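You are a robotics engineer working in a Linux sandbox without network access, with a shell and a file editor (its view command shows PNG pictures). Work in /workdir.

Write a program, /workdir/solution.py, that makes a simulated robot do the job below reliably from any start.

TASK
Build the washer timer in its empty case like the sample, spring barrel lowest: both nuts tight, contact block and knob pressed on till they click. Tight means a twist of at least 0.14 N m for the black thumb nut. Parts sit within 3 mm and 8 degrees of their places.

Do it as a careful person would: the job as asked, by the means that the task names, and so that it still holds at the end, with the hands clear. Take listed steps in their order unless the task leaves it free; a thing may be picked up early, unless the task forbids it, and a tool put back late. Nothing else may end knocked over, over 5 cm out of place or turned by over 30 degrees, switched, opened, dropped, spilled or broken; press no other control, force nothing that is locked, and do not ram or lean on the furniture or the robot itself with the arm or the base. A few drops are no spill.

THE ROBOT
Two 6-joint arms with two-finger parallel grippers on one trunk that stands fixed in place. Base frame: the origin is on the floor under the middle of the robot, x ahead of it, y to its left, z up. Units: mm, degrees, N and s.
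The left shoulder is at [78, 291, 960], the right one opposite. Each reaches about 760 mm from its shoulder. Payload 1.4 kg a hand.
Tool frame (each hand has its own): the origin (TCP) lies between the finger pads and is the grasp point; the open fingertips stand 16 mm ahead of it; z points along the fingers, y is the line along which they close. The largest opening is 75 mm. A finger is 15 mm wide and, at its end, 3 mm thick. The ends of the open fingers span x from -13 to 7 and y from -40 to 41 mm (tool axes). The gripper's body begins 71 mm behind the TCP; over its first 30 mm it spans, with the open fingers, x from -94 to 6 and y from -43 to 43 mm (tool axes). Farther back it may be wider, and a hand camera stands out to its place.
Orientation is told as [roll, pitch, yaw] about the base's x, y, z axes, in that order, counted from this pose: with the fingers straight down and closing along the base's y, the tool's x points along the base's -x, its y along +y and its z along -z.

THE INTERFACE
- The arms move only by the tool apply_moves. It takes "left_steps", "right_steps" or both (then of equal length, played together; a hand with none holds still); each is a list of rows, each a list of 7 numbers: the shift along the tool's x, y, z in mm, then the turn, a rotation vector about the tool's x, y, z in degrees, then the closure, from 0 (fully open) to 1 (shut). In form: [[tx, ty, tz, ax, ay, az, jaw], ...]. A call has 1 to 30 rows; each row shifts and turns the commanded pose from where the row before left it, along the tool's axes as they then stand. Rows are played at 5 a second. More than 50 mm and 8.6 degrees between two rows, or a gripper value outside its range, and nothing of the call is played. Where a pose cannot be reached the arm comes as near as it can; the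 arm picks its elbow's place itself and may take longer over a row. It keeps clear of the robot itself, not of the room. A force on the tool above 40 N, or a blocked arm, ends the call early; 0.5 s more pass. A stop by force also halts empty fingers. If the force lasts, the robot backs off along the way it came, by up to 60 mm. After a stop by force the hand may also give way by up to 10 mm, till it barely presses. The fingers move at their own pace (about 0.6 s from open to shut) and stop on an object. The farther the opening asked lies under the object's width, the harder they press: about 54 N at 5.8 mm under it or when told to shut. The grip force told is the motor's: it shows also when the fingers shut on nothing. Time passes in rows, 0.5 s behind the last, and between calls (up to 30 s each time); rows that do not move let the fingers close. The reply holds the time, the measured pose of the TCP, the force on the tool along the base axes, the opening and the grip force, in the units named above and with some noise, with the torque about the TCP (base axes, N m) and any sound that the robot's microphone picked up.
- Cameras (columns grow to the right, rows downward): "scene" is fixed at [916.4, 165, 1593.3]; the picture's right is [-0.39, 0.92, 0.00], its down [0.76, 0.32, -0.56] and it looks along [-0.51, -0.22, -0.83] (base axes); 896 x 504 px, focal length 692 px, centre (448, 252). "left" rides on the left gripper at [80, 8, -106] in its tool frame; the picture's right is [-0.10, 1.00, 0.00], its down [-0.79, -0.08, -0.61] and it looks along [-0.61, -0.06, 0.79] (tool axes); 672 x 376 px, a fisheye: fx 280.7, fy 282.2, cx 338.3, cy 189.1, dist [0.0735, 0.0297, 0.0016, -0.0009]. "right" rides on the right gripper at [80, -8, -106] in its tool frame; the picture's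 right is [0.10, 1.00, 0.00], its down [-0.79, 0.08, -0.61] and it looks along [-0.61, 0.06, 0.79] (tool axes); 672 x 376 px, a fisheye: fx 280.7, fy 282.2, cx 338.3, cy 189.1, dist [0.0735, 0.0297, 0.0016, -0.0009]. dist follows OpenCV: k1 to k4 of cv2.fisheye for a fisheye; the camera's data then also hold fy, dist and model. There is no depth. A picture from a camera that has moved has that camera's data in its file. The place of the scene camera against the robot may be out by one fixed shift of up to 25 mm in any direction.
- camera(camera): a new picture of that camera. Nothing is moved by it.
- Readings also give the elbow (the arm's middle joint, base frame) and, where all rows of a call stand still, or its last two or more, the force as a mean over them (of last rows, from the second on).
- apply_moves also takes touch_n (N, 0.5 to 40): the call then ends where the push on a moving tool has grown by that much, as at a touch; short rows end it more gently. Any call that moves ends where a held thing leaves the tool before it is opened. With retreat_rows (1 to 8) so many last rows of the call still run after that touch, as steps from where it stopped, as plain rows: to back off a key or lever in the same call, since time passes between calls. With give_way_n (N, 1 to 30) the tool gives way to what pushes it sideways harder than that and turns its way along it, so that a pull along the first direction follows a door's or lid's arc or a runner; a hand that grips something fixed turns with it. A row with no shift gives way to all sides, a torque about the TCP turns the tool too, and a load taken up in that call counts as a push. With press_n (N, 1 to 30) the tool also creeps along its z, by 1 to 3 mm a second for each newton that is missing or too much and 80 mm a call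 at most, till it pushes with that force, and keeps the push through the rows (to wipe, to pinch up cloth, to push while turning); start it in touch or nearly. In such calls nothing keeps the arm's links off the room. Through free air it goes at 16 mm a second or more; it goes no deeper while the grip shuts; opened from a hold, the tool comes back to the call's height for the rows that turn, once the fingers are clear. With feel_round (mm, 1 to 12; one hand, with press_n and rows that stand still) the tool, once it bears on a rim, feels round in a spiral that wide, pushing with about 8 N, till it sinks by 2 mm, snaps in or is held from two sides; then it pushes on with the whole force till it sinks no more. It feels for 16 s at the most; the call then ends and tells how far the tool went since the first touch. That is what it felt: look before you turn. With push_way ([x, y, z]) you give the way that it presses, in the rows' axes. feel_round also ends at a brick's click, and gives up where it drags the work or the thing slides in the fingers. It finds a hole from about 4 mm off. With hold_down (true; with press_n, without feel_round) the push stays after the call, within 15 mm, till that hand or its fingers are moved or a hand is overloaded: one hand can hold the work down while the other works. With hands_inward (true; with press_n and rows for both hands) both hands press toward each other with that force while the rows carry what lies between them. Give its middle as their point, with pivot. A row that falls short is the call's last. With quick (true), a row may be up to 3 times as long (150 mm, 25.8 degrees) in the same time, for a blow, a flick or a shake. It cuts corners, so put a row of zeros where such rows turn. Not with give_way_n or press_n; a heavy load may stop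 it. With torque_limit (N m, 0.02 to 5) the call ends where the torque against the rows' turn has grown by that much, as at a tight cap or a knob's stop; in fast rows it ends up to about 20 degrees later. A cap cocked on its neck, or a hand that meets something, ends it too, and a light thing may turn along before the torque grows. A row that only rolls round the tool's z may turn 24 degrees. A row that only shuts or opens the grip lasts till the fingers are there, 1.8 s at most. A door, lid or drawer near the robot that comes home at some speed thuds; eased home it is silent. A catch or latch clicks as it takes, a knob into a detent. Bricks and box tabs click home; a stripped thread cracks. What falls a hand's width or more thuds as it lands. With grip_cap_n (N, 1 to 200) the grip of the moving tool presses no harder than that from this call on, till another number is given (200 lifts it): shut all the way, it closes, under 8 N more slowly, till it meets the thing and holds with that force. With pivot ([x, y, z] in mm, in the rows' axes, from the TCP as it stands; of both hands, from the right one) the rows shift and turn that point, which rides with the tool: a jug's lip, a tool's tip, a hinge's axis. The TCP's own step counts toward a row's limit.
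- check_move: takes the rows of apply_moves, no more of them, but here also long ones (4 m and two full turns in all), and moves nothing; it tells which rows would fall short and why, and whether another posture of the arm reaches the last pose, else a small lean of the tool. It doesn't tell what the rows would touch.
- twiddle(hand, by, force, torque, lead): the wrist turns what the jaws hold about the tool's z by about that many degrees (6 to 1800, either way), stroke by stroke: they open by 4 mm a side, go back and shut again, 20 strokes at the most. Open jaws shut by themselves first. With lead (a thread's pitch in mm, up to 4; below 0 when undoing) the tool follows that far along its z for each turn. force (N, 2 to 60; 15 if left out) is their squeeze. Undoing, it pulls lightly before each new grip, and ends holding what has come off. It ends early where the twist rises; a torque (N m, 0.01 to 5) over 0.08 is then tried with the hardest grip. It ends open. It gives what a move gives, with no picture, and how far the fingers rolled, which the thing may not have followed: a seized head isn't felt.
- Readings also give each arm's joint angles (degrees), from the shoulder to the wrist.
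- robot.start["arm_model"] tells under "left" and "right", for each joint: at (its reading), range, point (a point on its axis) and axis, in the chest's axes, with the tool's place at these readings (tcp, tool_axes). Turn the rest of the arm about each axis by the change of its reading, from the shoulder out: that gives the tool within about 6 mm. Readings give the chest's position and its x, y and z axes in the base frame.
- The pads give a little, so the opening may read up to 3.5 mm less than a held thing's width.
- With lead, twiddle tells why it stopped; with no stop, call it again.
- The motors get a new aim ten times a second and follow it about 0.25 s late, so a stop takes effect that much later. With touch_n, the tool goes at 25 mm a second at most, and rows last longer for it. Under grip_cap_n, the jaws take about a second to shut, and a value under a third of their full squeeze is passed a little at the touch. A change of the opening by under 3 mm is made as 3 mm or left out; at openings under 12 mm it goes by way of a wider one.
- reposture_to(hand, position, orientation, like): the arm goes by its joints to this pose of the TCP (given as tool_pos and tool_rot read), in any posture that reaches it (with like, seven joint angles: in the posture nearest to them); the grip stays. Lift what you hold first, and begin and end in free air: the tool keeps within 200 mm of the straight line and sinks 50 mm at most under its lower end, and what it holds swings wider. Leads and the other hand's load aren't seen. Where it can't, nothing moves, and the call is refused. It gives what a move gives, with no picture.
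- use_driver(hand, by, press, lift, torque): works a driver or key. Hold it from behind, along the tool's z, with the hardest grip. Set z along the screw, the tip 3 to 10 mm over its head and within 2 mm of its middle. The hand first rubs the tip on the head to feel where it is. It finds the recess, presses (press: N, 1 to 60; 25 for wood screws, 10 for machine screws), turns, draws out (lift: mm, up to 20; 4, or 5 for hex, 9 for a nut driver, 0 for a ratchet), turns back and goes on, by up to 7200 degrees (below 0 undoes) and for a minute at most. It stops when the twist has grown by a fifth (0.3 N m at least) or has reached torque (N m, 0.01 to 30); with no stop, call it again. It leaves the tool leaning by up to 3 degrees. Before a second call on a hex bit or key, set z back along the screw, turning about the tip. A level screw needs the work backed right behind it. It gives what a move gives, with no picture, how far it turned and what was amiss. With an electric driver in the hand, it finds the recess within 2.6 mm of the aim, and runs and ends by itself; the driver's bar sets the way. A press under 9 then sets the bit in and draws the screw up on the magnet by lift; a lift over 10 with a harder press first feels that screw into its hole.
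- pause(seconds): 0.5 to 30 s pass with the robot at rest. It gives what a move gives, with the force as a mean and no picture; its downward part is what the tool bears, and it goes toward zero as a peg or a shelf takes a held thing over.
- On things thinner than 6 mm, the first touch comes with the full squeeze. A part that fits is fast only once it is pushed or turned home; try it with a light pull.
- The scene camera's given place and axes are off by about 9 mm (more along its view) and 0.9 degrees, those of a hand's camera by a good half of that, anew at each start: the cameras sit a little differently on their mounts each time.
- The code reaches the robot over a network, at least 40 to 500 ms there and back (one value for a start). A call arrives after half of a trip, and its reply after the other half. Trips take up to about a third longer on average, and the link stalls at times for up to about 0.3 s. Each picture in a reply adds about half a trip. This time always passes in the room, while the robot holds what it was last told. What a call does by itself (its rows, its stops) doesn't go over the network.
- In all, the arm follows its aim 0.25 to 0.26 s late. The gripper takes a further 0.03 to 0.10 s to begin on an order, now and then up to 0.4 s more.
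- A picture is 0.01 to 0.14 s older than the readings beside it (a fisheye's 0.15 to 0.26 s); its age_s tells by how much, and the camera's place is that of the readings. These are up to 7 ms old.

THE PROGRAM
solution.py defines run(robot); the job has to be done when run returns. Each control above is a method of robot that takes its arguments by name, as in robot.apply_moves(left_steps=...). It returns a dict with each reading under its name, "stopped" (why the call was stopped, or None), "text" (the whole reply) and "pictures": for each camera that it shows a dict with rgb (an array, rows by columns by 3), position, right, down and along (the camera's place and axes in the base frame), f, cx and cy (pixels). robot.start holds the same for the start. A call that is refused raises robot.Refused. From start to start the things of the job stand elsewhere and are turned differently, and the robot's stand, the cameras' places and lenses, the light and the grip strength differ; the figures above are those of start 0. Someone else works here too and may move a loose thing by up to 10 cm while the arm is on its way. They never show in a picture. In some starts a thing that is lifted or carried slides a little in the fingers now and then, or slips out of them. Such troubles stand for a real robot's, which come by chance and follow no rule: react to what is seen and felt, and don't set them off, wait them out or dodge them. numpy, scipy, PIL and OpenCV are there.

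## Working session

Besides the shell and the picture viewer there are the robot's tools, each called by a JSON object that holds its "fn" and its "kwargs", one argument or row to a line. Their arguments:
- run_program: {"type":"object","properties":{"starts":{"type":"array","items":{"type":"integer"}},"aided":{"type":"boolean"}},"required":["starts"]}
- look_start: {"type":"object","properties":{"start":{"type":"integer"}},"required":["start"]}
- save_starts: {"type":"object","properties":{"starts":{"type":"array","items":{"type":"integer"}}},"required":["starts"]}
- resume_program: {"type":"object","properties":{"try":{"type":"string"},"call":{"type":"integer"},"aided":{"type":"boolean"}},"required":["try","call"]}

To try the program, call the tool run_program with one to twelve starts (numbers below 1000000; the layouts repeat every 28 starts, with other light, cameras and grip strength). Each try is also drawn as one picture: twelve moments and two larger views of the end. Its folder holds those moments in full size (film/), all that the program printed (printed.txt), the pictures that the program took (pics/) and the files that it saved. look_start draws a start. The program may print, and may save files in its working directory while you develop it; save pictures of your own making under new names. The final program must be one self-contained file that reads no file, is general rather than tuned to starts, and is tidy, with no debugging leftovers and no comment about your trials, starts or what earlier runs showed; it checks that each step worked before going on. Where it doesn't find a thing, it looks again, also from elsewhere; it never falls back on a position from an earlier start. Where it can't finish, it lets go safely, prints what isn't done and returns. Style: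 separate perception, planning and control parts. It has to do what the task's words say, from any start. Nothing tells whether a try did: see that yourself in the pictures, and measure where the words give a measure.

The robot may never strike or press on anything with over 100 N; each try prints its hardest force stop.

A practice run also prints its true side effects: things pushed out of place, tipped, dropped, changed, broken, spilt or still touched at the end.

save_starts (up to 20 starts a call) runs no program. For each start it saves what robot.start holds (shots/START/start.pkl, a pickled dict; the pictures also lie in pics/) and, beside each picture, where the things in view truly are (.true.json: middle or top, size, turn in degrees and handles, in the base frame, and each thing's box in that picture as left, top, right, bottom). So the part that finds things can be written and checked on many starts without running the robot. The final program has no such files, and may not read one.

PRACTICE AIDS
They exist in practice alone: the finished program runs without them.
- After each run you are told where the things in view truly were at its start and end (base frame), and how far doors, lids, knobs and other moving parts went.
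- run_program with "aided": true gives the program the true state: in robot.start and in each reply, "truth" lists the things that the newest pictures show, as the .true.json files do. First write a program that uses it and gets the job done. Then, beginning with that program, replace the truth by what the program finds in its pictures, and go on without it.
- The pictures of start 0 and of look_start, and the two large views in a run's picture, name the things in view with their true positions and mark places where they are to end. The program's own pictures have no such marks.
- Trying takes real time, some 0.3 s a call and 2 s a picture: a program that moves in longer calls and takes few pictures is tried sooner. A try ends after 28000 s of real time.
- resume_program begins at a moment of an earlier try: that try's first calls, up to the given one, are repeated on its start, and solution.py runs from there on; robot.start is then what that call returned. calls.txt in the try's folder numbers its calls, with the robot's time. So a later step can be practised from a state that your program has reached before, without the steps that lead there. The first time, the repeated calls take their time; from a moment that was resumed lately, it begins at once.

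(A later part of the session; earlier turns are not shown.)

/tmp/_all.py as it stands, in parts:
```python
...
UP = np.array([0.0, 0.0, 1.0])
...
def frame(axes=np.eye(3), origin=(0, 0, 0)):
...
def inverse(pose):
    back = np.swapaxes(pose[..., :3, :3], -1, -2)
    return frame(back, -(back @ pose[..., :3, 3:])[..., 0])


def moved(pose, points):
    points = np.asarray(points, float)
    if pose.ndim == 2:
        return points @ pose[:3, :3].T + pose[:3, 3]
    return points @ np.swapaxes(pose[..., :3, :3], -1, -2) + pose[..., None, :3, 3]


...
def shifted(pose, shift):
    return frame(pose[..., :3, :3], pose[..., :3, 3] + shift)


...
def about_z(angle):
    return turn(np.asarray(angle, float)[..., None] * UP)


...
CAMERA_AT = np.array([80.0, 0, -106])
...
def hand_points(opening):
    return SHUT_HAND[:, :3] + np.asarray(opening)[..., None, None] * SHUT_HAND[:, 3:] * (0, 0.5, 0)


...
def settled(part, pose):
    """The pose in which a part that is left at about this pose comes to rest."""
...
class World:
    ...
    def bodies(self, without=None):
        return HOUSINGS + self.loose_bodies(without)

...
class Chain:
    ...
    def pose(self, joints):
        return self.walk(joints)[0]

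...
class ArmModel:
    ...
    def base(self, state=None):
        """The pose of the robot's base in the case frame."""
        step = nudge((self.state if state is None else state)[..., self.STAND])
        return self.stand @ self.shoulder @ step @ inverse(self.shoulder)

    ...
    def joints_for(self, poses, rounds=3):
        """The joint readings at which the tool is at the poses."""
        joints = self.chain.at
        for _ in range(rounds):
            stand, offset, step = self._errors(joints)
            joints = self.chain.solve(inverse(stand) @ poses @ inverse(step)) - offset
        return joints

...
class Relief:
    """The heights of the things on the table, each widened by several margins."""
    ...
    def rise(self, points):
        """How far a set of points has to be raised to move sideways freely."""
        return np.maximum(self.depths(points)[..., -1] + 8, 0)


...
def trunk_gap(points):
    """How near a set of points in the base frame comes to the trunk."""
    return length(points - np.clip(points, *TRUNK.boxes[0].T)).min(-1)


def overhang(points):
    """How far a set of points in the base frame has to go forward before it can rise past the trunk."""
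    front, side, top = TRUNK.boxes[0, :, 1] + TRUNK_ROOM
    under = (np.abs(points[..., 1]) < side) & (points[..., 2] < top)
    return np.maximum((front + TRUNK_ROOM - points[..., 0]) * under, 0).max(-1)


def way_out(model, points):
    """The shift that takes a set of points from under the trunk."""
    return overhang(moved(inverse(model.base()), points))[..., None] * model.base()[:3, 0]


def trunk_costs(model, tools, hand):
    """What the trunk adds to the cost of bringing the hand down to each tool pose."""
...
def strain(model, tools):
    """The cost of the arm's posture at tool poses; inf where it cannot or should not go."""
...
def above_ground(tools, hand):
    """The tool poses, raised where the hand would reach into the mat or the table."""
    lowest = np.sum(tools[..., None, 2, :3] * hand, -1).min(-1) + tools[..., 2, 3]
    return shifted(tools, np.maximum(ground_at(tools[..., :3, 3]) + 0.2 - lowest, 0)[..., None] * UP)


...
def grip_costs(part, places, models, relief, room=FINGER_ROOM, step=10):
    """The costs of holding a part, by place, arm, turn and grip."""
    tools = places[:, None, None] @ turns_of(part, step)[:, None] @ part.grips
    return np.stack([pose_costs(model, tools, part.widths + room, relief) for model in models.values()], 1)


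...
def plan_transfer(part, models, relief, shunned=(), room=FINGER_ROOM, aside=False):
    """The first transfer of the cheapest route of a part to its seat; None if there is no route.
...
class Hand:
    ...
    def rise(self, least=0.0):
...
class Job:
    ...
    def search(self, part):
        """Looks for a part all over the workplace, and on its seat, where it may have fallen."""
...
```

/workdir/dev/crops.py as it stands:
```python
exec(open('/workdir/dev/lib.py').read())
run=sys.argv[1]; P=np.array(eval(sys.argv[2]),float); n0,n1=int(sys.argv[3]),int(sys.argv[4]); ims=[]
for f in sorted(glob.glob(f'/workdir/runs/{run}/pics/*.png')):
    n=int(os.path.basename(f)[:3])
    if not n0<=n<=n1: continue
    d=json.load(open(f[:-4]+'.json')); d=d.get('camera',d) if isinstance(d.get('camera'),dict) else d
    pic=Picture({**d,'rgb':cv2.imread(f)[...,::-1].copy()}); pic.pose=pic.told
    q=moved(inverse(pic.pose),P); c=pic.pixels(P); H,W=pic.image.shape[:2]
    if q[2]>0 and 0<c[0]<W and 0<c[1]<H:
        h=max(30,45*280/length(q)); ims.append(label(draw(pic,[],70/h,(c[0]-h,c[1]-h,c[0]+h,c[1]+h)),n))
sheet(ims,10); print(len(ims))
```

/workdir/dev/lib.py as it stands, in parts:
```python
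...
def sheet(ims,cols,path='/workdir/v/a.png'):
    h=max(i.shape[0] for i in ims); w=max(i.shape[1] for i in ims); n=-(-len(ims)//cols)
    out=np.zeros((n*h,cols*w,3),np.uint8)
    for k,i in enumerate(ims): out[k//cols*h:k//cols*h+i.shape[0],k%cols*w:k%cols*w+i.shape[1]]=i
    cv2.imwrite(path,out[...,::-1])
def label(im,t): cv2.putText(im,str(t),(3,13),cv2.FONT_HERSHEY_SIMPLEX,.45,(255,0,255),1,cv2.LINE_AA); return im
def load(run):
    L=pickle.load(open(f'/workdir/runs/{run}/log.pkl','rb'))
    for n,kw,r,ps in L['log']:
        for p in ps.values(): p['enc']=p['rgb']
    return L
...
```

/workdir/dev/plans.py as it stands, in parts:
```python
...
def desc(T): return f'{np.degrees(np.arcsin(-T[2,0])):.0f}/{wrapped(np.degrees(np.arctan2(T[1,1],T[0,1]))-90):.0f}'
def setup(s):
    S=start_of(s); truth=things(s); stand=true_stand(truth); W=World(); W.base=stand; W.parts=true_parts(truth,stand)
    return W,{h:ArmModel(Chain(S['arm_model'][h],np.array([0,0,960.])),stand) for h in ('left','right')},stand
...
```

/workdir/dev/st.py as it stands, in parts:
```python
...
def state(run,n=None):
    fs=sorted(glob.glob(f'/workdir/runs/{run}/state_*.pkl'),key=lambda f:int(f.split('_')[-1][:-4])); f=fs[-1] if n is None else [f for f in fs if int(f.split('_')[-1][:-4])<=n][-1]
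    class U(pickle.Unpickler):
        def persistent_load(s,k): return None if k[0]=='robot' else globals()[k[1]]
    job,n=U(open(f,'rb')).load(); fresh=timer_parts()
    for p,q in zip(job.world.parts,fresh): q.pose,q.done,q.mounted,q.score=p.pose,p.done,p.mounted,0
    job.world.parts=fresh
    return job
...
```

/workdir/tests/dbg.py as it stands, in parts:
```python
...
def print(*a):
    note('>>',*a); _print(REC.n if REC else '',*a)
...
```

View /workdir/v/a.png

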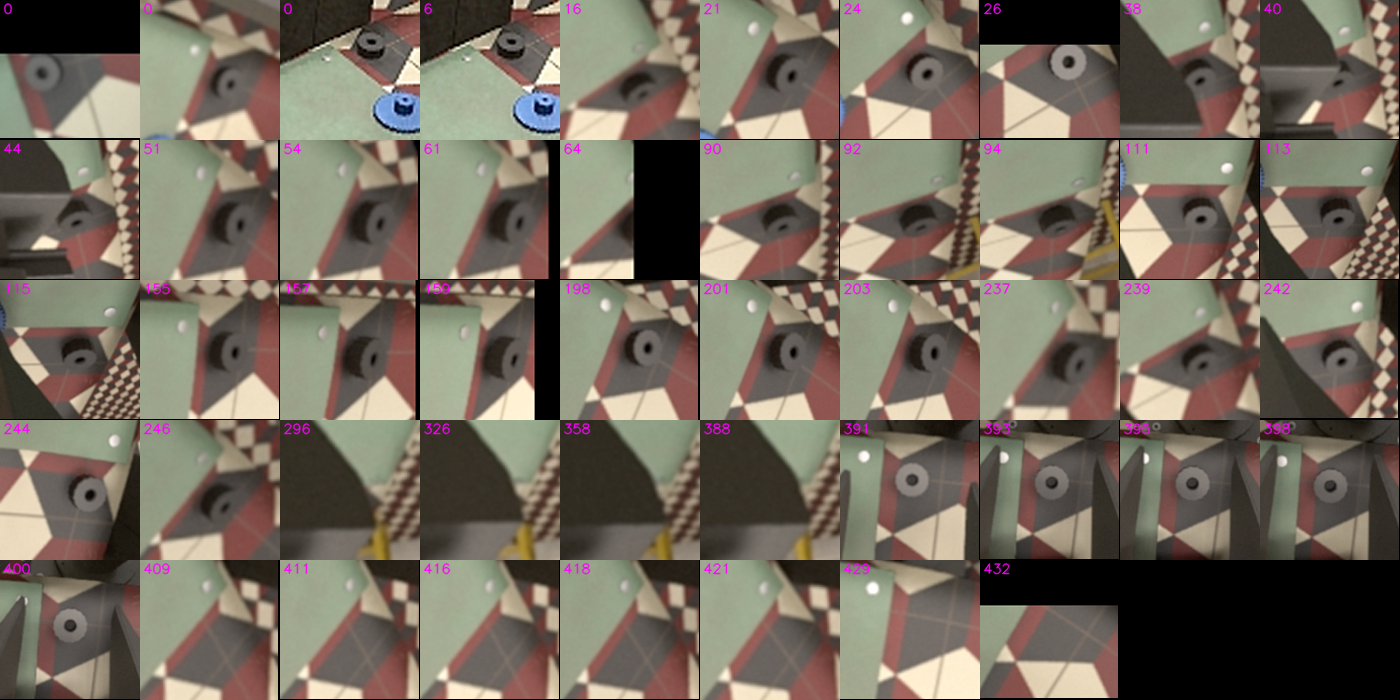

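```bash
cd /workdir/dev; python3 - <<'E'
exec(open('/workdir/dev/lib.py').read())
ims=[label(cv2.resize(cv2.imread(f'/workdir/runs/042_start306/pics/{n}_right.png')[...,::-1],(504,282),interpolation=cv2.INTER_AREA).copy(),n) for n in (400,409,411,416,418,421,423,425,427,429,432,434)]
sheet(ims,3)
E
sed -n 330,412p ../runs/042_start306/calls.txt | awk '{printf "%s:%s:%s  ", $1,$2,substr($4,1,3)} END{print ""}'
```

```text
330:726.3:app  331:730.1:app  332:731.0:app  333:735.1:app  334:737.5:app  335:738.6:app  336:740.9:app  337:742.0:app  338:744.5:app  339:746.9:app  340:748.0:app  341:750.3:app  342:751.4:app  343:753.9:app  344:754.1:cam  345:756.2:app  346:767.0:app  347:767.2:cam  348:769.8:app  349:770.0:cam  350:772.3:app  351:772.5:cam  352:774.4:app  353:775.9:app  354:776.1:cam  355:778.5:app  356:778.6:cam  357:782.0:app  358:783.4:app  359:785.2:app  360:787.1:app  361:788.5:app  362:790.1:app  363:794.3:app  364:794.5:cam  365:796.9:app  366:797.1:cam  367:799.9:app  368:801.3:app  369:802.8:app  370:804.5:app  371:804.7:cam  372:807.5:app  373:807.8:cam  374:809.3:app  375:811.3:app  376:811.5:cam  377:816.3:app  378:816.5:cam  379:820.2:app  380:820.4:cam  381:823.4:app  382:823.6:cam  383:826.8:app  384:827.0:cam  385:830.0:app  386:830.3:cam  387:836.4:app  388:836.6:cam  389:839.5:app  390:839.7:cam  391:842.5:app  392:842.6:cam  393:870.7:app  394:870.9:cam  395:873.1:app  396:876.0:app  397:876.2:cam  398:881.1:app  399:881.3:cam  400:885.5:app  401:885.7:cam  402:890.0:app  403:890.2:cam  404:892.4:app  405:892.6:cam  406:895.0:app  407:895.2:cam  408:897.3:app  409:898.8:app  410:900.1:app  411:901.6:app  412:901.8:cam  
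```

View /workdir/v/a.png

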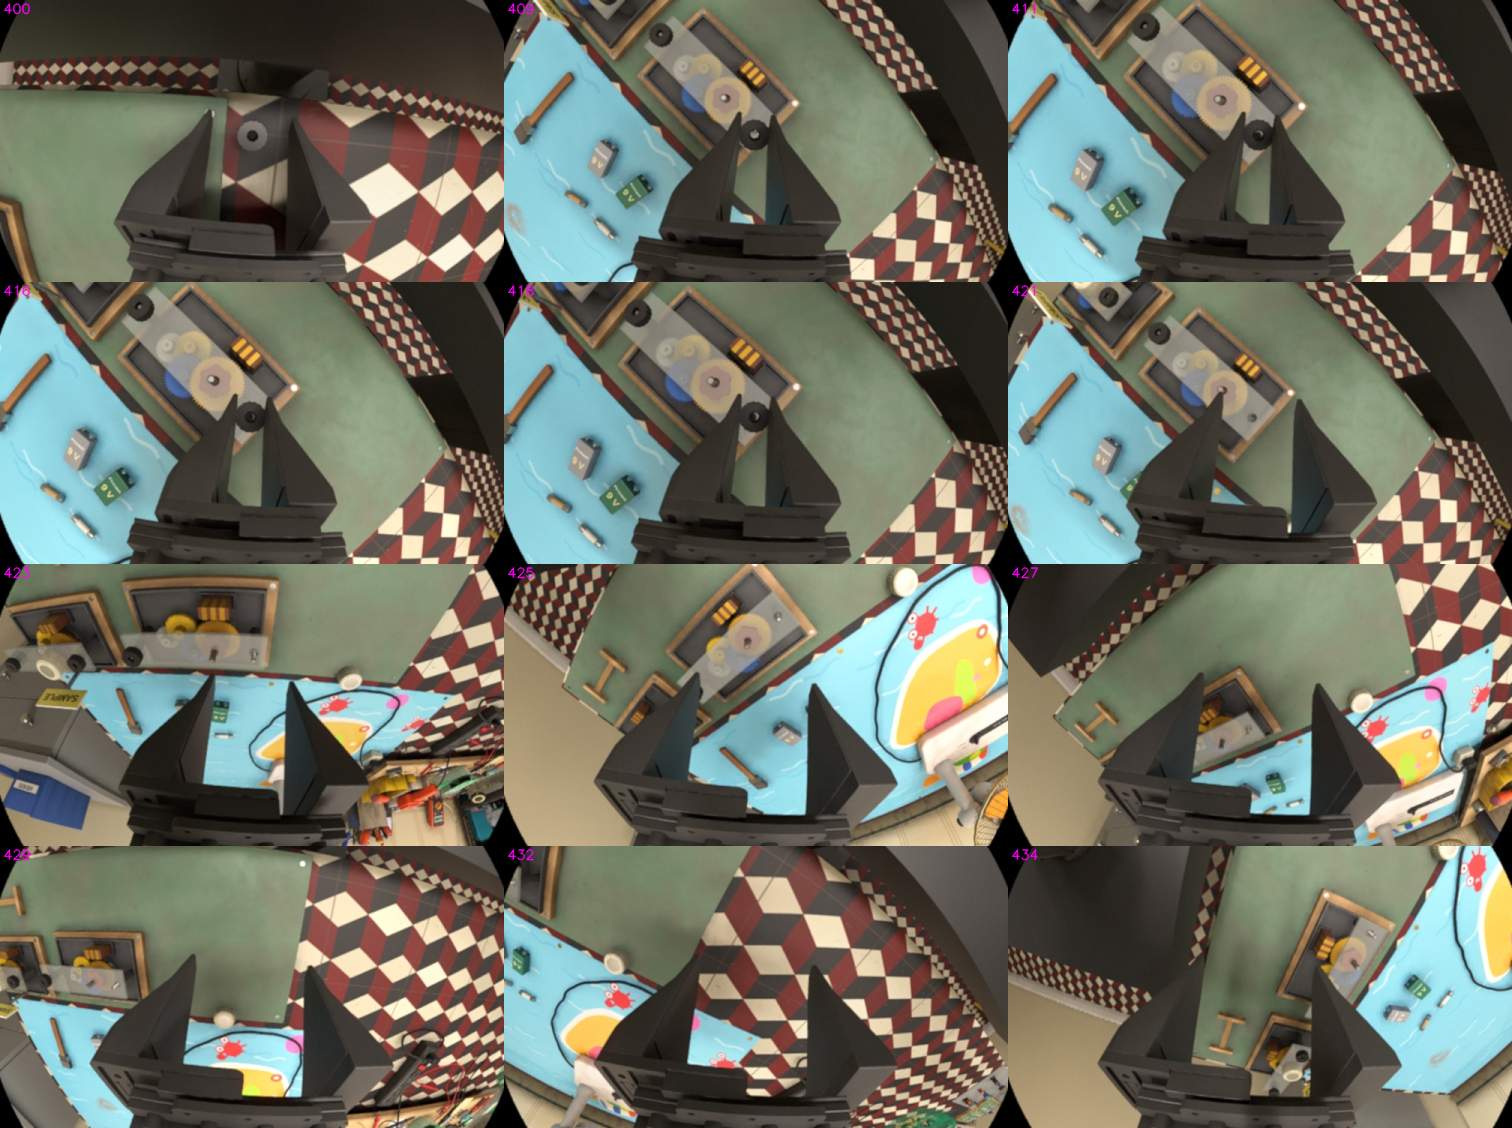

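```bash
cd /workdir/dev; python3 - <<'E'
exec(open('/workdir/dev/lib.py').read())
ims=[label(cv2.resize(cv2.imread(f'/workdir/runs/042_start306/pics/{n}_right.png')[130:230,285:385,::-1],(400,400),interpolation=cv2.INTER_CUBIC).copy(),n) for n in (409,411,416,418)]
ims=[(255*(i/255)**0.7).astype(np.uint8) for i in ims]
sheet(ims,4)
for n in (409,411,416,418,421):
    d=json.load(open(f'/workdir/runs/042_start306/pics/{n}_right.json')); print(n,d['position'],d['along'])
E
cat > b305.py <<'E'
exec(open('/workdir/dev/plans.py').read().split("if __name__")[0])
W,models,stand=setup(305)
for p in W.parts[:6]: p.pose=p.seat; p.mounted=True
p=W.parts[6]; print(p.pose[:3,3], moved(inverse(stand),moved(p.pose,p.solid.middle)))
p0=p.pose
for dx in (0,-3,-6,-9,-12):
    p.pose=shifted(p0,stand[:3,0]*dx); rel=Relief(W.bodies(p))
    c=grip_costs(p,p.pose[None],models,rel)[0,:,0]
    print(dx,[(s,int(np.isfinite(k).sum()),round(k.min(),1),desc(p.pose@p.grips[k.argmin()])) for s,k in zip(models,c)])
E
python3 b305.py; sed -n 113,239p ../src/15_things.py; grep -n "SAMPLE_AT" ../src/*.py
```

```text
409 [334.0, -348.0, 989.8] [0.0542, 0.1202, -0.9913]
411 [334.1, -344.4, 959.4] [0.0247, 0.1096, -0.9937]
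416 [335.6, -345.4, 961.0] [0.0254, 0.1092, -0.9937]
418 [335.3, -339.9, 958.1] [0.0162, 0.0818, -0.9965]
421 [336.0, -339.4, 998.6] [0.0002, 0.0775, -0.997]
[-63.83 410.56   3.  ] [196.91 286.97 741.  ]
0 [('left', 3, np.float64(3.4), '-35/-25'), ('right', 0, np.float64(inf), '45/-25')]
-3 [('left', 3, np.float64(3.7), '-35/-25'), ('right', 0, np.float64(inf), '45/-25')]
-6 [('left', 3, np.float64(4.0), '-35/-25'), ('right', 0, np.float64(inf), '45/-25')]
-9 [('left', 3, np.float64(5.0), '-35/-25'), ('right', 0, np.float64(inf), '45/-25')]
-12 [('left', 1, np.float64(6.2), '-35/-25'), ('right', 0, np.float64(inf), '45/-25')]
# ======================================================================================
# The parts and the ways to hold them
# ======================================================================================

@dataclass(eq=False)
class Part:
    """A part of the timer. Its frame lies in the middle of its underside as it is built in."""
    name: str
    solid: Solid
    seat: np.ndarray        # its pose when built in
    entry: float            # how far over its seat it meets its pin, stud, shaft or pocket
    grips: np.ndarray       # tool poses in its frame
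    widths: np.ndarray      # between the fingers, for each grip
    stances: list           # its poses at rest on level ground, the usual one first
    kind: str = "round"     # or "block" or "plate"
    fastening: str = ""     # "click" or "thread"
    hub: bool = False       # it is held by a hub over a wider disc
    teeth: float = 0.0      # their depth
    ripple: float = 0.0     # how far lobes, ribs or blurred teeth stand off the round rim
    pose: np.ndarray = None
    touched: bool = False   # the fingers have been at it, so that it may have tipped over
    mounted: bool = False   # it sits on its pin, stud or shaft or in its pocket
    done: bool = False

    def __post_init__(self):
        self.widths = np.broadcast_to(self.widths, len(self.grips))
        self.corners = np.vstack(self.solid.hulls())
        self.round = self.kind == "round"

    def is_toppled(self, pose):
        return lean_of(pose) > {"round": 45, "plate": 5, "block": 180}[self.kind]

    def has_heading(self, pose):
        """Tells whether a turn about the vertical would show."""
        return not self.round or abs(pose[2, 2]) < 0.9


def stack(bore, *discs):
    """A round solid from the radius of its bore and (radius, top, stuff) of its discs, the lowest first."""
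    lows = [0] + [top for _, top, _ in discs]
    cylinders = [(0, 0, radius, low, top, stuff) for (radius, top, stuff), low in zip(discs, lows)]
    if bore:
        cylinders.append((0, 0, bore, lows[-1] - 0.1, lows[-1] + 0.02, "bore"))
    return Solid(cylinders=cylinders, spacing=1.5)


TILTS = np.r_[-40.0:41:5, 43, 46, 48, 50]
ALL_ROUND = upright(np.zeros(3), np.arange(0.0, 360, 10))
LYING = frame(turn((0, 90, 0)), (-15, 0, 6))        # the contact block with its strips up
LEANING = frame(turn((0, 12, 0)), (0, 0, 1.3))      # the same, about to tip onto its foot


def leaning(solid, lean):
    """The pose in which a solid leans by that much and touches the ground."""
    axes = turn((0, lean, 0))
    return frame(axes, -(solid.points @ axes[2]).min() * UP - axes @ solid.middle * (1, 1, 0))


def grips_all_round(point, most):
    """Tool poses that close along y on a point, tilted by up to so much either way."""
    axes = np.concatenate([tool_axes(np.arange(-most, most + 1.0, 5), heading) for heading in (0.0, 180.0)])
    return frame(axes, point - axes @ (0.5, 0, 9.5))


def pinches(tip, tilts=TILTS):
    """Tool poses whose pads shut on the z axis with the fingertips at that height."""
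    axes = tool_axes(tilts, 0.0)
    lower = np.maximum(axes[:, 2] @ (FINGERTIP - HEEL), 0)
    return frame(axes, np.c_[np.minimum(0.11 * tilts, 0.25 * tilts) - 4.4, 0 * tilts, tip + lower] - axes @ FINGERTIP)


def round_part(name, solid, leans, place, peg_top, width, tip, **more):
    stances = [leaning(solid, lean) for lean in (0, *leans)]
    return Part(name, solid, upright(place), peg_top - place[2], pinches(tip), width, stances, **more)


def gear(colour, radius):
    solid = stack(1.75, (radius, 4.1, colour), (6.33, 14.1, colour))
    pin, on_rim_and_hub = PINS[colour], 180 - np.degrees(np.arctan2(10, radius - 5.5))
    return round_part(f"{colour} gear", solid, (90, on_rim_and_hub, 180), pin, pin[2] + PIN_LENGTH, 13, 5.5,
                      hub=True, teeth=2.2, ripple=0.3)


def contact_block():
    boxes = [(-5.95, 5.95, -13.9, 13.9, 0, 29.2, "brown")]
    for y in (-8, 0, 8):
        boxes += [(-6.3, -5.8, y - 2.16, y + 2.16, 11.8, 29.8, "brass"),
                  (-6.3, 6.3, y - 2.16, y + 2.16, 29.1, 29.8, "brass")]
    solid, by_sides = Solid(boxes, spacing=1.5), grips_all_round((-1.5, 0, 20), 135)
    by_ends = np.concatenate([inverse(LYING) @ upright((0, 0, 0), heading) @ pinches(3) for heading in (-90, 90)])
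    widths = [28] * len(by_sides) + [30] * len(by_ends)
    return Part("contact block", solid, upright((*POCKET, FLOOR)), 5.8, np.concatenate([by_sides, by_ends]), widths,
                [LYING, HERE, leaning(solid, -90)], "block", "click")


def top_plate():
    holes = [(x, y, radius, 3.9, 4.02, "bore") for (x, y), radius in zip((*POSTS, SHAFT), (3.05, 3.05, 3.5))]
    solid = Solid([(-20, 20, -71, 71, 0, 4, "clear")], holes, spacing=1.5)
    grips = [upright((0, y, 0), heading + skew) @ pinches(-2.5) for heading in (-90, 90)
             for y, skew in ((-20, 0), (0, 0), (20, 0), (60, 0), (60, -15), (60, 15))]
    return Part("top plate", solid, upright((0, 0, POST_TOP)), SHAFT_TOP - POST_TOP, np.concatenate(grips), 40,
                [HERE], "plate")


def timer_parts():
    """All parts in the order of building."""
    barrel = stack(4.15, (18.8, 10.7, "grey"), (6.85, 16.7, "grey"))
    brass = stack(3.75, (22.95, 3.9, "brass"), (7.5, 9.8, "brass"))
    cam = stack(3.75, (12, 7.8, "red"))
    nut = stack(3.25, (6.5, 3, "black"), (9.85, 12, "black"))
    knob = stack(0, (15.85, 16.7, "cream"), (14, 18.8, "cream"), (10.1, 19, "steel"))
    return [round_part("spring barrel", barrel, (90, 180), (*SHAFT, FLOOR), SHAFT_TOP, 14, 11, hub=True),
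            gear("white", 14.05), gear("yellow", 17.05), gear("blue", 19),
            round_part("brass gear", brass, (90, 180), (*SHAFT, 31.8), SHAFT_TOP, 15, 4.1,
                       hub=True, teeth=2.2, ripple=0.2),
            round_part("switch cam", cam, (90,), (*SHAFT, 41.7), SHAFT_TOP, 25, 1.5, ripple=0.8),
            contact_block(), top_plate(),
            *(round_part("thumb nut", nut, (90, 180), (*post, PLATE_TOP), STUD_TOP, 20, 3, fastening="thread")
              for post in POSTS),
            round_part("knob", knob, (90, 180), (*SHAFT, PLATE_TOP + 2.1), SHAFT_TOP, 32, 8, fastening="click")]


SAMPLE_PARTS = [(part.solid, shifted(part.seat, (*SAMPLE_AT, 0))) for part in timer_parts()]
FURNITURE = [(SIGN, HERE), (TRESTLE, upright(PLATE_AT)), *SAMPLE_PARTS]
HOUSINGS = [(CASE, HERE), (BENCH, HERE)]


../src/15_things.py:51:SAMPLE_AT = (8.0, -197.6)
../src/15_things.py:54:BENCH = Solid([(*MAT_EDGES.ravel(), TABLE, 0, "mat")] + housing(*SAMPLE_AT))
../src/15_things.py:235:SAMPLE_PARTS = [(part.solid, shifted(part.seat, (*SAMPLE_AT, 0))) for part in timer_parts()]
../src/25_finding.py:487:            claimed |= part.kind == "plate" and length(middle - (*SAMPLE_AT, POST_TOP)) < 40
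```

View /workdir/v/a.png

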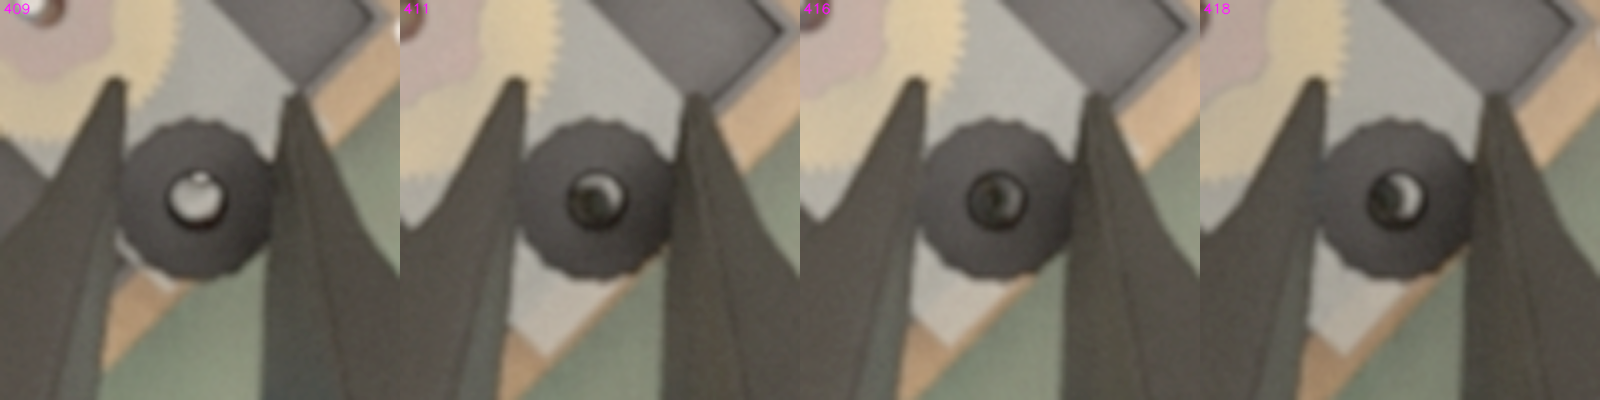

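```bash
cd /workdir/dev; cat > nutstat.py <<'E'
import glob,re,numpy as np
rows=[]
for f in sorted(glob.glob('/workdir/runs/0[234]*/notes.txt')):
    if f.split('/')[-2]<'029': continue
    L=open(f).read().split('\n'); nut=False; last=None; n=0
    for i,l in enumerate(L):
        if '==' in l: nut='thumb nut' in l; n=0
        if nut and ' peck ' in l:
            n+=1
            v=np.array(re.search(r'\[(.*?)\]',l).group(1).split(),float); looked=' held ' in L[i-1]
            nxt=[x for x in L[i+1:i+12] if 'hover' in x or 'check' in x or '>>' in x][:2]
            fin=bool(nxt) and 'check' in nxt[0]
            hs=[re.search(r'check (\S+) height (\S+)',x).groups() for x in nxt if 'check' in x]
            if looked or fin: rows.append((np.hypot(*v[:2]),v[2],looked,fin,n,f.split('/')[-2],hs,v[:2]))
rows.sort(key=lambda r:-r[0])
print(len(rows),np.percentile([r[0] for r in rows if r[3] and r[2]],[50,75,90,95,99]), np.percentile([r[1] for r in rows if r[3] and r[2]],[5,25,50,75,90,95,99]))
for r in rows[:32]: print(f'{r[0]:.1f} z{r[1]:.1f}',*r[2:])
E
python3 nutstat.py; cat >> b305.py <<'E'
p.pose=p0; m=models['left']; print(m.chain.limits.T)
tools=p.pose@p.grips; k=np.flatnonzero((tools[:,2,2]<-0.55)&(tools[:,2,0]>0.2)); hand=hand_points(p.widths[k]+12)
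low=above_ground(tools[k],hand); pts=moved(low,hand); high=shifted(low,np.maximum(rel.rise(pts),30)[:,None]*UP+way_out(m,pts))
for i,j in enumerate(k):
    print(desc(tools[j]),m.joints_for(low[i]).round(),m.joints_for(high[i]).round(),strain(m,low[i]).round(1),strain(m,high[i]).round(1),trunk_costs(m,low[i:i+1],hand[i:i+1]),moved(inverse(m.base())@low[i],[CAMERA_AT,(-44,0,-166),(-94,0,-90)])[:,0].round(),(low[i,2,3]-tools[j,2,3]).round(1))
E
python3 b305.py | tail -n +7
```

```text
111 [0.63245553 0.9486833  1.38718031 1.59744303 2.59771286] [-5.3   -4.675 -4.2   -3.9   -3.6   -3.2   -2.425]
7.7 z-2.7 True False 4 039_start188 [('0.81/98', '4.2')] [7.7 0.5]
6.3 z-2.4 True False 2 034_start146 [('0.84/98', '4.8')] [6.2 0.9]
3.8 z-3.9 True False 12 029_start102 [] [ 0.5 -3.8]
2.7 z-3.5 True True 4 039_start190 [('0.56/98', '4.8'), ('0.75/81', '4.7')] [-2.7  0.5]
2.6 z-4.0 True True 3 034_start146 [('0.84/98', '4.8'), ('0.78/84', '4.5')] [-2.6  0.2]
2.4 z-2.9 True True 1 034_start143 [('0.08/96', '-0.2'), ('0.06/100', '0.1')] [ 0.2 -2.4]
2.0 z-3.6 True True 3 029_start96 [('0.89/96', '4.9'), ('0.87/102', '5.0')] [-2.  -0.3]
1.6 z-3.8 True True 3 040_start210 [('0.53/96', '4.7'), ('0.72/86', '4.8')] [-1.6 -0.3]
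1.6 z-4.0 True True 1 040_start208 [('0.71/99', '5.1'), ('0.76/103', '5.1')] [-1.6  0.2]
1.6 z-4.3 True True 3 029_start98 [('0.67/94', '4.7'), ('0.78/89', '4.6')] [-1.5  0.4]
1.5 z-2.9 True True 3 033_start120 [('0.83/81', '3.9'), ('0.51/97', '5.0')] [-1.5 -0.1]
1.4 z-3.8 True True 1 033_start133 [('0.12/94', '10.3'), ('0.17/97', '5.5')] [1.2 0.8]
1.4 z-5.7 True True 4 029_start106 [('0.86/96', '6.2'), ('0.78/97', '4.1')] [1.4 0.3]
1.4 z-2.4 True True 2 029_start96 [('0.79/90', '4.8'), ('0.81/96', '4.9')] [-0.2 -1.4]
1.4 z-4.1 True True 1 040_start196 [('0.77/94', '4.6'), ('0.87/92', '5.2')] [-1.3 -0.4]
1.3 z-6.4 True True 2 033_start133 [('0.55/86', '-1.9'), ('0.64/79', '-2.8')] [-1.3  0.3]
1.3 z-3.6 True True 1 033_start117 [('0.65/103', '5.5'), ('0.81/84', '4.9')] [-1.2  0.5]
1.2 z-4.2 True True 2 033_start112 [('0.85/97', '4.6'), ('0.70/95', '4.9')] [-1.2  0.1]
1.2 z-3.9 True True 2 033_start114 [('0.62/91', '4.6'), ('0.83/95', '4.6')] [-1.2  0.1]
1.2 z-3.8 True True 1 033_start136 [('0.96/82', '3.8'), ('0.75/99', '4.9')] [-1.2 -0.1]
1.2 z-3.2 True True 1 039_start179 [('0.83/96', '5.2'), ('0.75/93', '5.2')] [-1.2  0.1]
1.2 z-3.3 True True 1 040_start214 [('0.94/96', '6.0'), ('0.68/95', '4.9')] [-1.2  0.1]
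1.2 z-2.1 True True 2 029_start98 [('0.24/100', '1.5'), ('0.28/100', '2.8')] [-1.1  0.4]
1.2 z-3.2 True True 1 039_start190 [('0.87/96', '5.3'), ('0.55/99', '4.4')] [-1.1  0.4]
1.1 z-5.4 True True 1 034_start150 [('0.83/101', '4.7'), ('0.86/94', '4.8')] [ 1.1 -0.3]
1.1 z-3.9 True True 1 034_start143 [('0.40/97', '4.4'), ('0.87/99', '4.5')] [-1.1  0.1]
1.1 z-3.9 True True 3 040_start196 [('0.76/99', '5.1'), ('0.83/98', '4.7')] [-1.1 -0.1]
1.1 z-4.0 True True 5 039_start188 [('0.81/98', '4.2'), ('0.79/90', '5.0')] [-1.1  0. ]
1.0 z-3.7 True True 1 033_start131 [('0.81/90', '5.5'), ('0.85/100', '4.9')] [-1.  0.]
0.9 z-2.9 True True 1 029_start103 [('0.88/85', '5.6'), ('0.58/97', '5.5')] [-0.9  0.3]
0.9 z-4.1 True True 2 039_start176 [('0.91/84', '3.3'), ('0.59/95', '5.7')] [-0.9 -0.3]
0.9 z-3.8 True True 3 039_start171 [('0.56/97', '4.2'), ('0.88/99', '4.5')] [-0.9 -0.2]
[[-148.  -88.    2.  -88.    2. -118.]
 [ 173.  118.  175.   88.  178.  118.]]
-55/-25 [ -9.  56. 108.  70.  81.   6.] [ -8.  52. 105.  77.  81.   7.] 0.0 0.3 [inf] [248. 361. 329.] 36.8
-50/-25 [ -9.  53. 111.  65.  81.   7.] [ -8.  49. 109.  71.  81.   8.] 0.0 0.0 [2.48] [237. 355. 330.] 27.6
-45/-25 [ -8.  50. 115.  59.  82.   8.] [ -8.  46. 112.  66.  82.   9.] 0.0 0.0 [1.66] [226. 348. 331.] 18.2
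-40/-25 [ -8.  47. 119.  53.  82.   9.] [ -8.  43. 116.  60.  82.  10.] 0.0 0.0 [0.83] [214. 340. 330.] 8.5
-35/-25 [ -8.  44. 124.  47.  83.  10.] [ -7.  39. 121.  55.  83.  11.] 0.0 0.0 [0.74] [203. 331. 328.] 3.7
-30/-25 [ -7.  39. 128.  42.  84.  11.] [ -7.  34. 125.  50.  83.  12.] 0.0 0.0 [1.56] [191. 320. 325.] 2.9
-25/-25 [ -6.  34. 133.  37.  84.  12.] [ -6.  30. 129.  45.  84.  13.] 0.0 0.0 [3.43] [180. 309. 322.] 2.0
-20/-25 [ -6.  30. 138.  32.  85.  13.] [ -5.  29. 126.  44.  85.  14.] 0.0 0.0 [inf] [169. 297. 317.] 1.1
-15/-25 [ -5.  25. 142.  27.  86.  15.] [ -4.  27. 126.  41.  86.  16.] 0.0 0.0 [inf] [158. 285. 312.] 0.1
-45/155 [ 94.  45. 176. -18. 130. -58.] [  22.   27.  170.  -54.  119. -147.] inf inf [inf] [178.  56.  73.] 18.2
-40/155 [ 87.  45. 179. -31. 128. -69.] [  22.   24.  169.  -45.  115. -146.] inf inf [inf] [189.  64.  74.] 8.5
-35/155 [ 78.  44. 183. -41. 125. -81.] [  22.   18.  171.  -36.  113. -144.] inf inf [inf] [201.  73.  75.] 3.7
-30/155 [ 67.  38. 186. -45. 120. -93.] [  19.   12.  168.  -24.  109. -144.] inf inf [inf] [212.  83.  78.] 2.9
-25/155 [  56.   27.  187.  -40.  114. -105.] [  17.    8.  165.  -14.  105. -145.] inf inf [inf] [224.  94.  82.] 2.0
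-20/155 [  45.   12.  187.  -28.  108. -116.] [  15.    6.  162.   -5.  101. -147.] inf inf [inf] [235. 106.  86.] 1.1
-15/155 [  35.    1.  185.  -15.  102. -126.] [  13.    6.  159.    3.   98. -148.] inf inf [inf] [246. 119.  92.] 0.1
-40/-115 [ 38.  42. 133.  40. 110. -26.] [ 33.  38. 127.  49. 113. -30.] 0.2 0.2 [inf] [199. 245. 241.] 1.3
-35/-115 [ 37.  38. 137.  36. 108. -28.] [ 32.  34. 130.  45. 111. -33.] 0.1 0.2 [inf] [195. 242. 241.] 0.0
-30/-115 [ 35.  33. 141.  32. 106. -31.] [ 30.  29. 133.  42. 109. -36.] 0.1 0.1 [inf] [191. 238. 240.] 0.0
-25/-115 [ 34.  28. 144.  28. 104. -34.] [ 28.  25. 136.  39. 106. -39.] 0.1 0.1 [inf] [188. 235. 239.] 0.0
-20/-115 [ 32.  24. 148.  24. 102. -37.] [ 26.  21. 138.  35. 104. -42.] 0.1 0.1 [inf] [184. 231. 238.] 0.0
-15/-115 [ 29.  20. 152.  20. 100. -40.] [ 24.  17. 141.  32. 101. -45.] inf 0.0 [inf] [180. 226. 236.] 0.0
-40/65 [-53.  35. 157.  13.  57.  50.] [-32.  27. 145.  18.  51.  74.] inf 0.6 [inf] [195. 149. 153.] 1.3
-35/65 [-50.  30. 160.   9.  60.  55.] [-31.  23. 148.  17.  56.  76.] inf 0.5 [inf] [199. 152. 153.] 0.0
-30/65 [-47.  24. 163.   7.  63.  60.] [-29.  19. 149.  17.  60.  80.] inf 0.4 [inf] [203. 156. 154.] 0.0
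-25/65 [-42.  19. 165.   6.  67.  66.] [-26.  16. 150.  17.  65.  84.] inf 0.2 [inf] [206. 159. 155.] 0.0
-20/65 [-38.  14. 167.   5.  71.  71.] [-23.  13. 150.  18.  70.  87.] inf inf [inf] [210. 163. 156.] 0.0
-15/65 [-32.   9. 169.   5.  75.  77.] [-19.  11. 150.  19.  75.  91.] inf inf [inf] [214. 168. 158.] 0.0
```

```bash
cd /workdir/dev; cat > b305b.py <<'E'
exec(open('/workdir/dev/plans.py').read().split("if __name__")[0])
W,models,stand=setup(305)
for p in W.parts[:6]: p.pose=p.seat; p.mounted=True
p=W.parts[6]; p0=p.pose; rel=Relief(W.bodies(p))
flip=frame(about_z(180),(0,0,0)); c=moved(p0,p.solid.middle)*(1,1,0)
for name,pose in (('true',p0),('x-4',shifted(p0,stand[:3,0]*-4)),('x-8',shifted(p0,stand[:3,0]*-8)),('flip',frame(origin=c)@flip@frame(origin=-c)@p0)):
    p.pose=settled(p,pose); t=time.time()
    cs=[grip_costs(p,p.pose[None],models,rel,room)[0,0,0] for room in (12,4.5,-2)]
    print(name,[[(desc(p.pose@p.grips[k]),round(float(x[k]),1)) for k in np.flatnonzero(np.isfinite(x))] for x in cs])
    for room in (12,4.5):
        tr=plan_transfer(p,models,rel,(),room)
        print('   ',room,tr and (tr.side,round(tr.cost),desc(tr.start@tr.grip),tr.end[:3,3],desc(tr.end@tr.grip)),f'{time.time()-t:.0f}s')
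E
python3 b305b.py; python3 crops.py 042_start305 "(197,287,741)" 0 480; sed -n 175,222p ../runs/042_start305/calls.txt | awk '{printf "%s:%s:%s  ", $1,$2,substr($4,1,3)} END{print ""}'
```

```text
true [[('-35/-25', 3.4), ('-30/-25', 3.6), ('-25/-25', 5.0)], [('-35/-25', 3.4), ('-30/-25', 3.6), ('-25/-25', 5.0)], [('-35/-25', 3.3), ('-30/-25', 3.5), ('-25/-25', 4.9)]]
    12 ('left', 12, '-35/-25', array([ 40. , 210. ,   1.3]), '43/-60') 12s
    4.5 ('left', 12, '-35/-25', array([  0. , 240. ,   1.3]), '43/20') 24s
x-4 [[('-35/-25', 3.8), ('-30/-25', 4.3), ('-25/-25', 5.8)], [('-35/-25', 3.7), ('-30/-25', 4.2), ('-25/-25', 5.8)], [('-35/-25', 3.7), ('-30/-25', 4.2), ('-25/-25', 5.7)]]
    12 ('left', 12, '-35/-25', array([ 40. , 210. ,   1.3]), '43/-60') 12s
    4.5 ('left', 12, '-35/-25', array([  0. , 240. ,   1.3]), '43/20') 24s
x-8 [[('-35/-25', 4.6), ('-30/-25', 5.3), ('-25/-25', 6.2)], [('-35/-25', 4.4), ('-30/-25', 5.0), ('-25/-25', 6.2)], [('-35/-25', 4.4), ('-30/-25', 5.0), ('-25/-25', 6.1)]]
    12 ('left', 13, '-35/-25', array([ 40. , 210. ,   1.3]), '43/-60') 12s
    4.5 ('left', 13, '-35/-25', array([  0. , 240. ,   1.3]), '43/20') 25s
flip [[('-35/-25', 5.2), ('-30/-25', 6.0)], [('-35/-25', 5.0), ('-30/-25', 5.6), ('-25/-25', 6.3)], [('-35/-25', 4.7), ('-30/-25', 5.4), ('-25/-25', 6.2)]]
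    12 ('left', 22, '-35/-25', array([ 15., 180.,   6.]), '-35/0') 12s
    4.5 ('left', 22, '-25/-25', array([-32.5 , 197.01,   6.  ]), '-25/-60') 24s
23
175:354.1:app  176:354.2:cam  177:357.9:app  178:359.2:app  179:361.2:app  180:363.5:app  181:363.6:cam  182:365.7:app  183:365.9:cam  184:368.5:app  185:370.6:app  186:371.7:app  187:373.8:app  188:373.9:cam  189:374.3:cam  190:378.0:app  191:378.2:cam  192:385.7:app  193:385.8:cam  194:393.6:app  195:393.7:cam  196:401.0:app  197:401.2:cam  198:408.4:app  199:408.5:cam  200:417.4:app  201:417.5:cam  202:426.0:app  203:426.1:cam  204:434.3:app  205:434.5:cam  206:442.3:app  207:442.5:cam  208:450.5:app  209:450.7:cam  210:457.9:app  211:458.0:cam  212:465.6:app  213:465.8:cam  214:473.6:app  215:473.8:cam  216:481.9:app  217:482.0:cam  218:490.5:app  219:490.6:cam  220:499.0:app  
```

View /workdir/v/a.png

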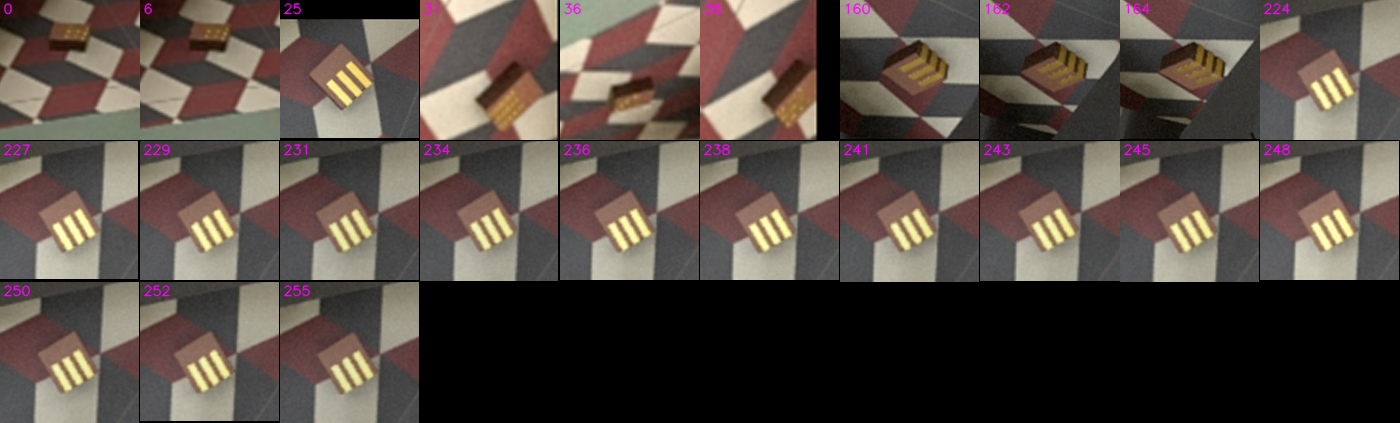

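```bash
cd /workdir/dev; cat st.py; ls ../runs/040_start221/*.pkl ../runs/039_start193/*.pkl; grep -h "checkpoint contact" ../runs/040_start221/notes.txt; cat > b305c.py <<'E'
exec(open('/workdir/dev/st.py').read())
exec(open('/workdir/dev/plans.py').read().split("if __name__")[0].split("set_printoptions(precision=2)")[1])
W0,models0,stand=setup(305)
for run in ('040_start221','039_start193','027_start81'):
  try:
    n=max(int(f.split('_')[-1][:-4]) for f in glob.glob(f'/workdir/runs/{run}/state_*.pkl') if int(f.split('_')[-1][:-4])<200)
    job=state(run,n); job=job[0] if isinstance(job,tuple) else job
  except Exception as e: print(run,e); continue
  m=job.hands['left'].arm.model; p=W0.parts[6]
  print(run,n,'block in base',moved(inverse(m.base()),moved(p.pose,p.solid.middle)),'offs',m.state[6:16])
  tools=p.pose@p.grips; k=np.flatnonzero((tools[:,2,2]<-0.7)&(tools[:,2,0]>0.3)&(np.abs(tools[:,1,1])>0.8)&(tools[:,0,1]*tools[:,1,1]>0)); hand=hand_points(p.widths[k]+12)
  low=above_ground(tools[k],hand)
  for i,j in enumerate(k):
    pts=moved(inverse(m.base())@low[i],hand[i]); out=overhang(pts)
    print('  ',desc(tools[j]),strain(m,low[i]).round(1),out.round(),[trunk_gap(pts+out*np.array((s,0,0))+h*UP).round(1) for s,h in ((0,0),(0,20),(.5,35))],(low[i,2,3]-tools[j,2,3]).round(1))
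E
python3 b305c.py
```

```text
"""load a saved job state"""
exec(open('/workdir/dev/plans.py').read().split("if __name__")[0])
def state(run,n=None):
    fs=sorted(glob.glob(f'/workdir/runs/{run}/state_*.pkl'),key=lambda f:int(f.split('_')[-1][:-4])); f=fs[-1] if n is None else [f for f in fs if int(f.split('_')[-1][:-4])<=n][-1]
    class U(pickle.Unpickler):
        def persistent_load(s,k): return None if k[0]=='robot' else globals()[k[1]]
    job,n=U(open(f,'rb')).load(); fresh=timer_parts()
    for p,q in zip(job.world.parts,fresh): q.pose,q.done,q.mounted,q.score=p.pose,p.done,p.mounted,0
    job.world.parts=fresh
    return job
def show(u): return None if u is None else ('PULL',u.side,desc(u.hook),round(float(np.degrees(np.arcsin(u.hook[2,1])))),u.way.round(),round(u.cost,1)) if isinstance(u,Pull) else (u.side,u.room,desc(u.start@u.grip),desc(u.end@u.grip),u.grip[:2,3].round(),'seat' if u.final else u.end[:2,3],round(u.cost,1))
../runs/039_start193/log.pkl
../runs/039_start193/state_112.pkl
../runs/039_start193/state_131.pkl
../runs/039_start193/state_5.pkl
../runs/039_start193/state_56.pkl
../runs/039_start193/state_84.pkl
../runs/040_start221/log.pkl
../runs/040_start221/state_121.pkl
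../runs/040_start221/state_141.pkl
../runs/040_start221/state_160.pkl
../runs/040_start221/state_186.pkl
../runs/040_start221/state_235.pkl
../runs/040_start221/state_290.pkl
../runs/040_start221/state_447.pkl
../runs/040_start221/state_5.pkl
../runs/040_start221/state_55.pkl
../runs/040_start221/state_570.pkl
../runs/040_start221/state_78.pkl
186|362 checkpoint contact block
040_start221 186 block in base [179.41 283.7  743.69] offs [ 0.11 -0.03 -0.47  4.   -0.37  1.29 -0.29 -0.63 -0.25 -0.16]
   -45/-25 0.0 30.0 [np.float64(15.2), np.float64(2.7), np.float64(5.1)] 18.2
   -40/-25 0.0 30.0 [np.float64(17.4), np.float64(6.6), np.float64(10.1)] 8.5
   -35/-25 0.0 30.0 [np.float64(15.7), np.float64(6.6), np.float64(12.4)] 3.7
   -30/-25 0.0 30.0 [np.float64(11.7), np.float64(4.2), np.float64(12.0)] 2.9
   -25/-25 0.0 30.0 [np.float64(7.5), np.float64(2.1), np.float64(11.4)] 2.0
   -20/-25 0.0 55.0 [np.float64(3.4), np.float64(0.0), np.float64(22.4)] 1.1
   -45/155 inf 177.0 [np.float64(0.0), np.float64(0.0), np.float64(0.0)] 18.2
   -40/155 inf 157.0 [np.float64(0.0), np.float64(0.0), np.float64(0.0)] 8.5
   -35/155 inf 150.0 [np.float64(0.0), np.float64(0.0), np.float64(0.0)] 3.7
   -30/155 inf 148.0 [np.float64(0.0), np.float64(0.0), np.float64(0.0)] 2.9
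   -25/155 inf 146.0 [np.float64(0.0), np.float64(0.0), np.float64(0.0)] 2.0
   -20/155 inf 144.0 [np.float64(0.0), np.float64(0.0), np.float64(0.0)] 1.1
039_start193 131 block in base [179.37 283.76 743.56] offs [ 0.07  0.19 -0.63  3.88 -0.33  0.81 -0.25 -0.71 -0.45  0.18]
   -45/-25 0.0 30.0 [np.float64(15.1), np.float64(2.7), np.float64(5.0)] 18.2
   -40/-25 0.0 30.0 [np.float64(17.3), np.float64(6.6), np.float64(10.2)] 8.5
   -35/-25 0.0 30.0 [np.float64(15.6), np.float64(6.5), np.float64(12.4)] 3.7
   -30/-25 0.0 30.0 [np.float64(11.5), np.float64(4.2), np.float64(12.0)] 2.9
   -25/-25 0.0 30.0 [np.float64(7.3), np.float64(2.0), np.float64(11.4)] 2.0
   -20/-25 0.0 55.0 [np.float64(3.3), np.float64(0.0), np.float64(22.4)] 1.1
   -45/155 inf 177.0 [np.float64(0.0), np.float64(0.0), np.float64(0.0)] 18.2
   -40/155 inf 157.0 [np.float64(0.0), np.float64(0.0), np.float64(0.0)] 8.5
   -35/155 inf 150.0 [np.float64(0.0), np.float64(0.0), np.float64(0.0)] 3.7
   -30/155 inf 149.0 [np.float64(0.0), np.float64(0.0), np.float64(0.0)] 2.9
   -25/155 inf 146.0 [np.float64(0.0), np.float64(0.0), np.float64(0.0)] 2.0
   -20/155 inf 144.0 [np.float64(0.0), np.float64(0.0), np.float64(0.0)] 1.1
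027_start81 160 block in base [178.06 283.75 745.75] offs [ 0.02  0.2  -0.79  4.3  -0.23  1.49 -0.33 -0.59 -0.4   0.14]
   -45/-25 0.0 32.0 [np.float64(12.8), np.float64(0.8), np.float64(4.3)] 18.2
   -40/-25 0.0 32.0 [np.float64(15.0), np.float64(4.4), np.float64(8.3)] 8.5
   -35/-25 0.0 32.0 [np.float64(13.3), np.float64(4.4), np.float64(10.8)] 3.7
   -30/-25 0.0 32.0 [np.float64(9.8), np.float64(2.5), np.float64(10.5)] 2.9
   -25/-25 0.0 32.0 [np.float64(5.9), np.float64(0.0), np.float64(9.9)] 2.0
   -20/-25 0.0 32.0 [np.float64(1.6), np.float64(0.0), np.float64(9.2)] 1.1
   -45/155 inf 165.0 [np.float64(0.0), np.float64(0.0), np.float64(0.0)] 18.2
   -40/155 inf 158.0 [np.float64(0.0), np.float64(0.0), np.float64(0.0)] 8.5
   -35/155 inf 151.0 [np.float64(0.0), np.float64(0.0), np.float64(0.0)] 3.7
   -30/155 inf 150.0 [np.float64(0.0), np.float64(0.0), np.float64(0.0)] 2.9
   -25/155 inf 148.0 [np.float64(0.0), np.float64(0.0), np.float64(0.0)] 2.0
   -20/155 inf 145.0 [np.float64(0.0), np.float64(0.0), np.float64(0.0)] 1.1
```

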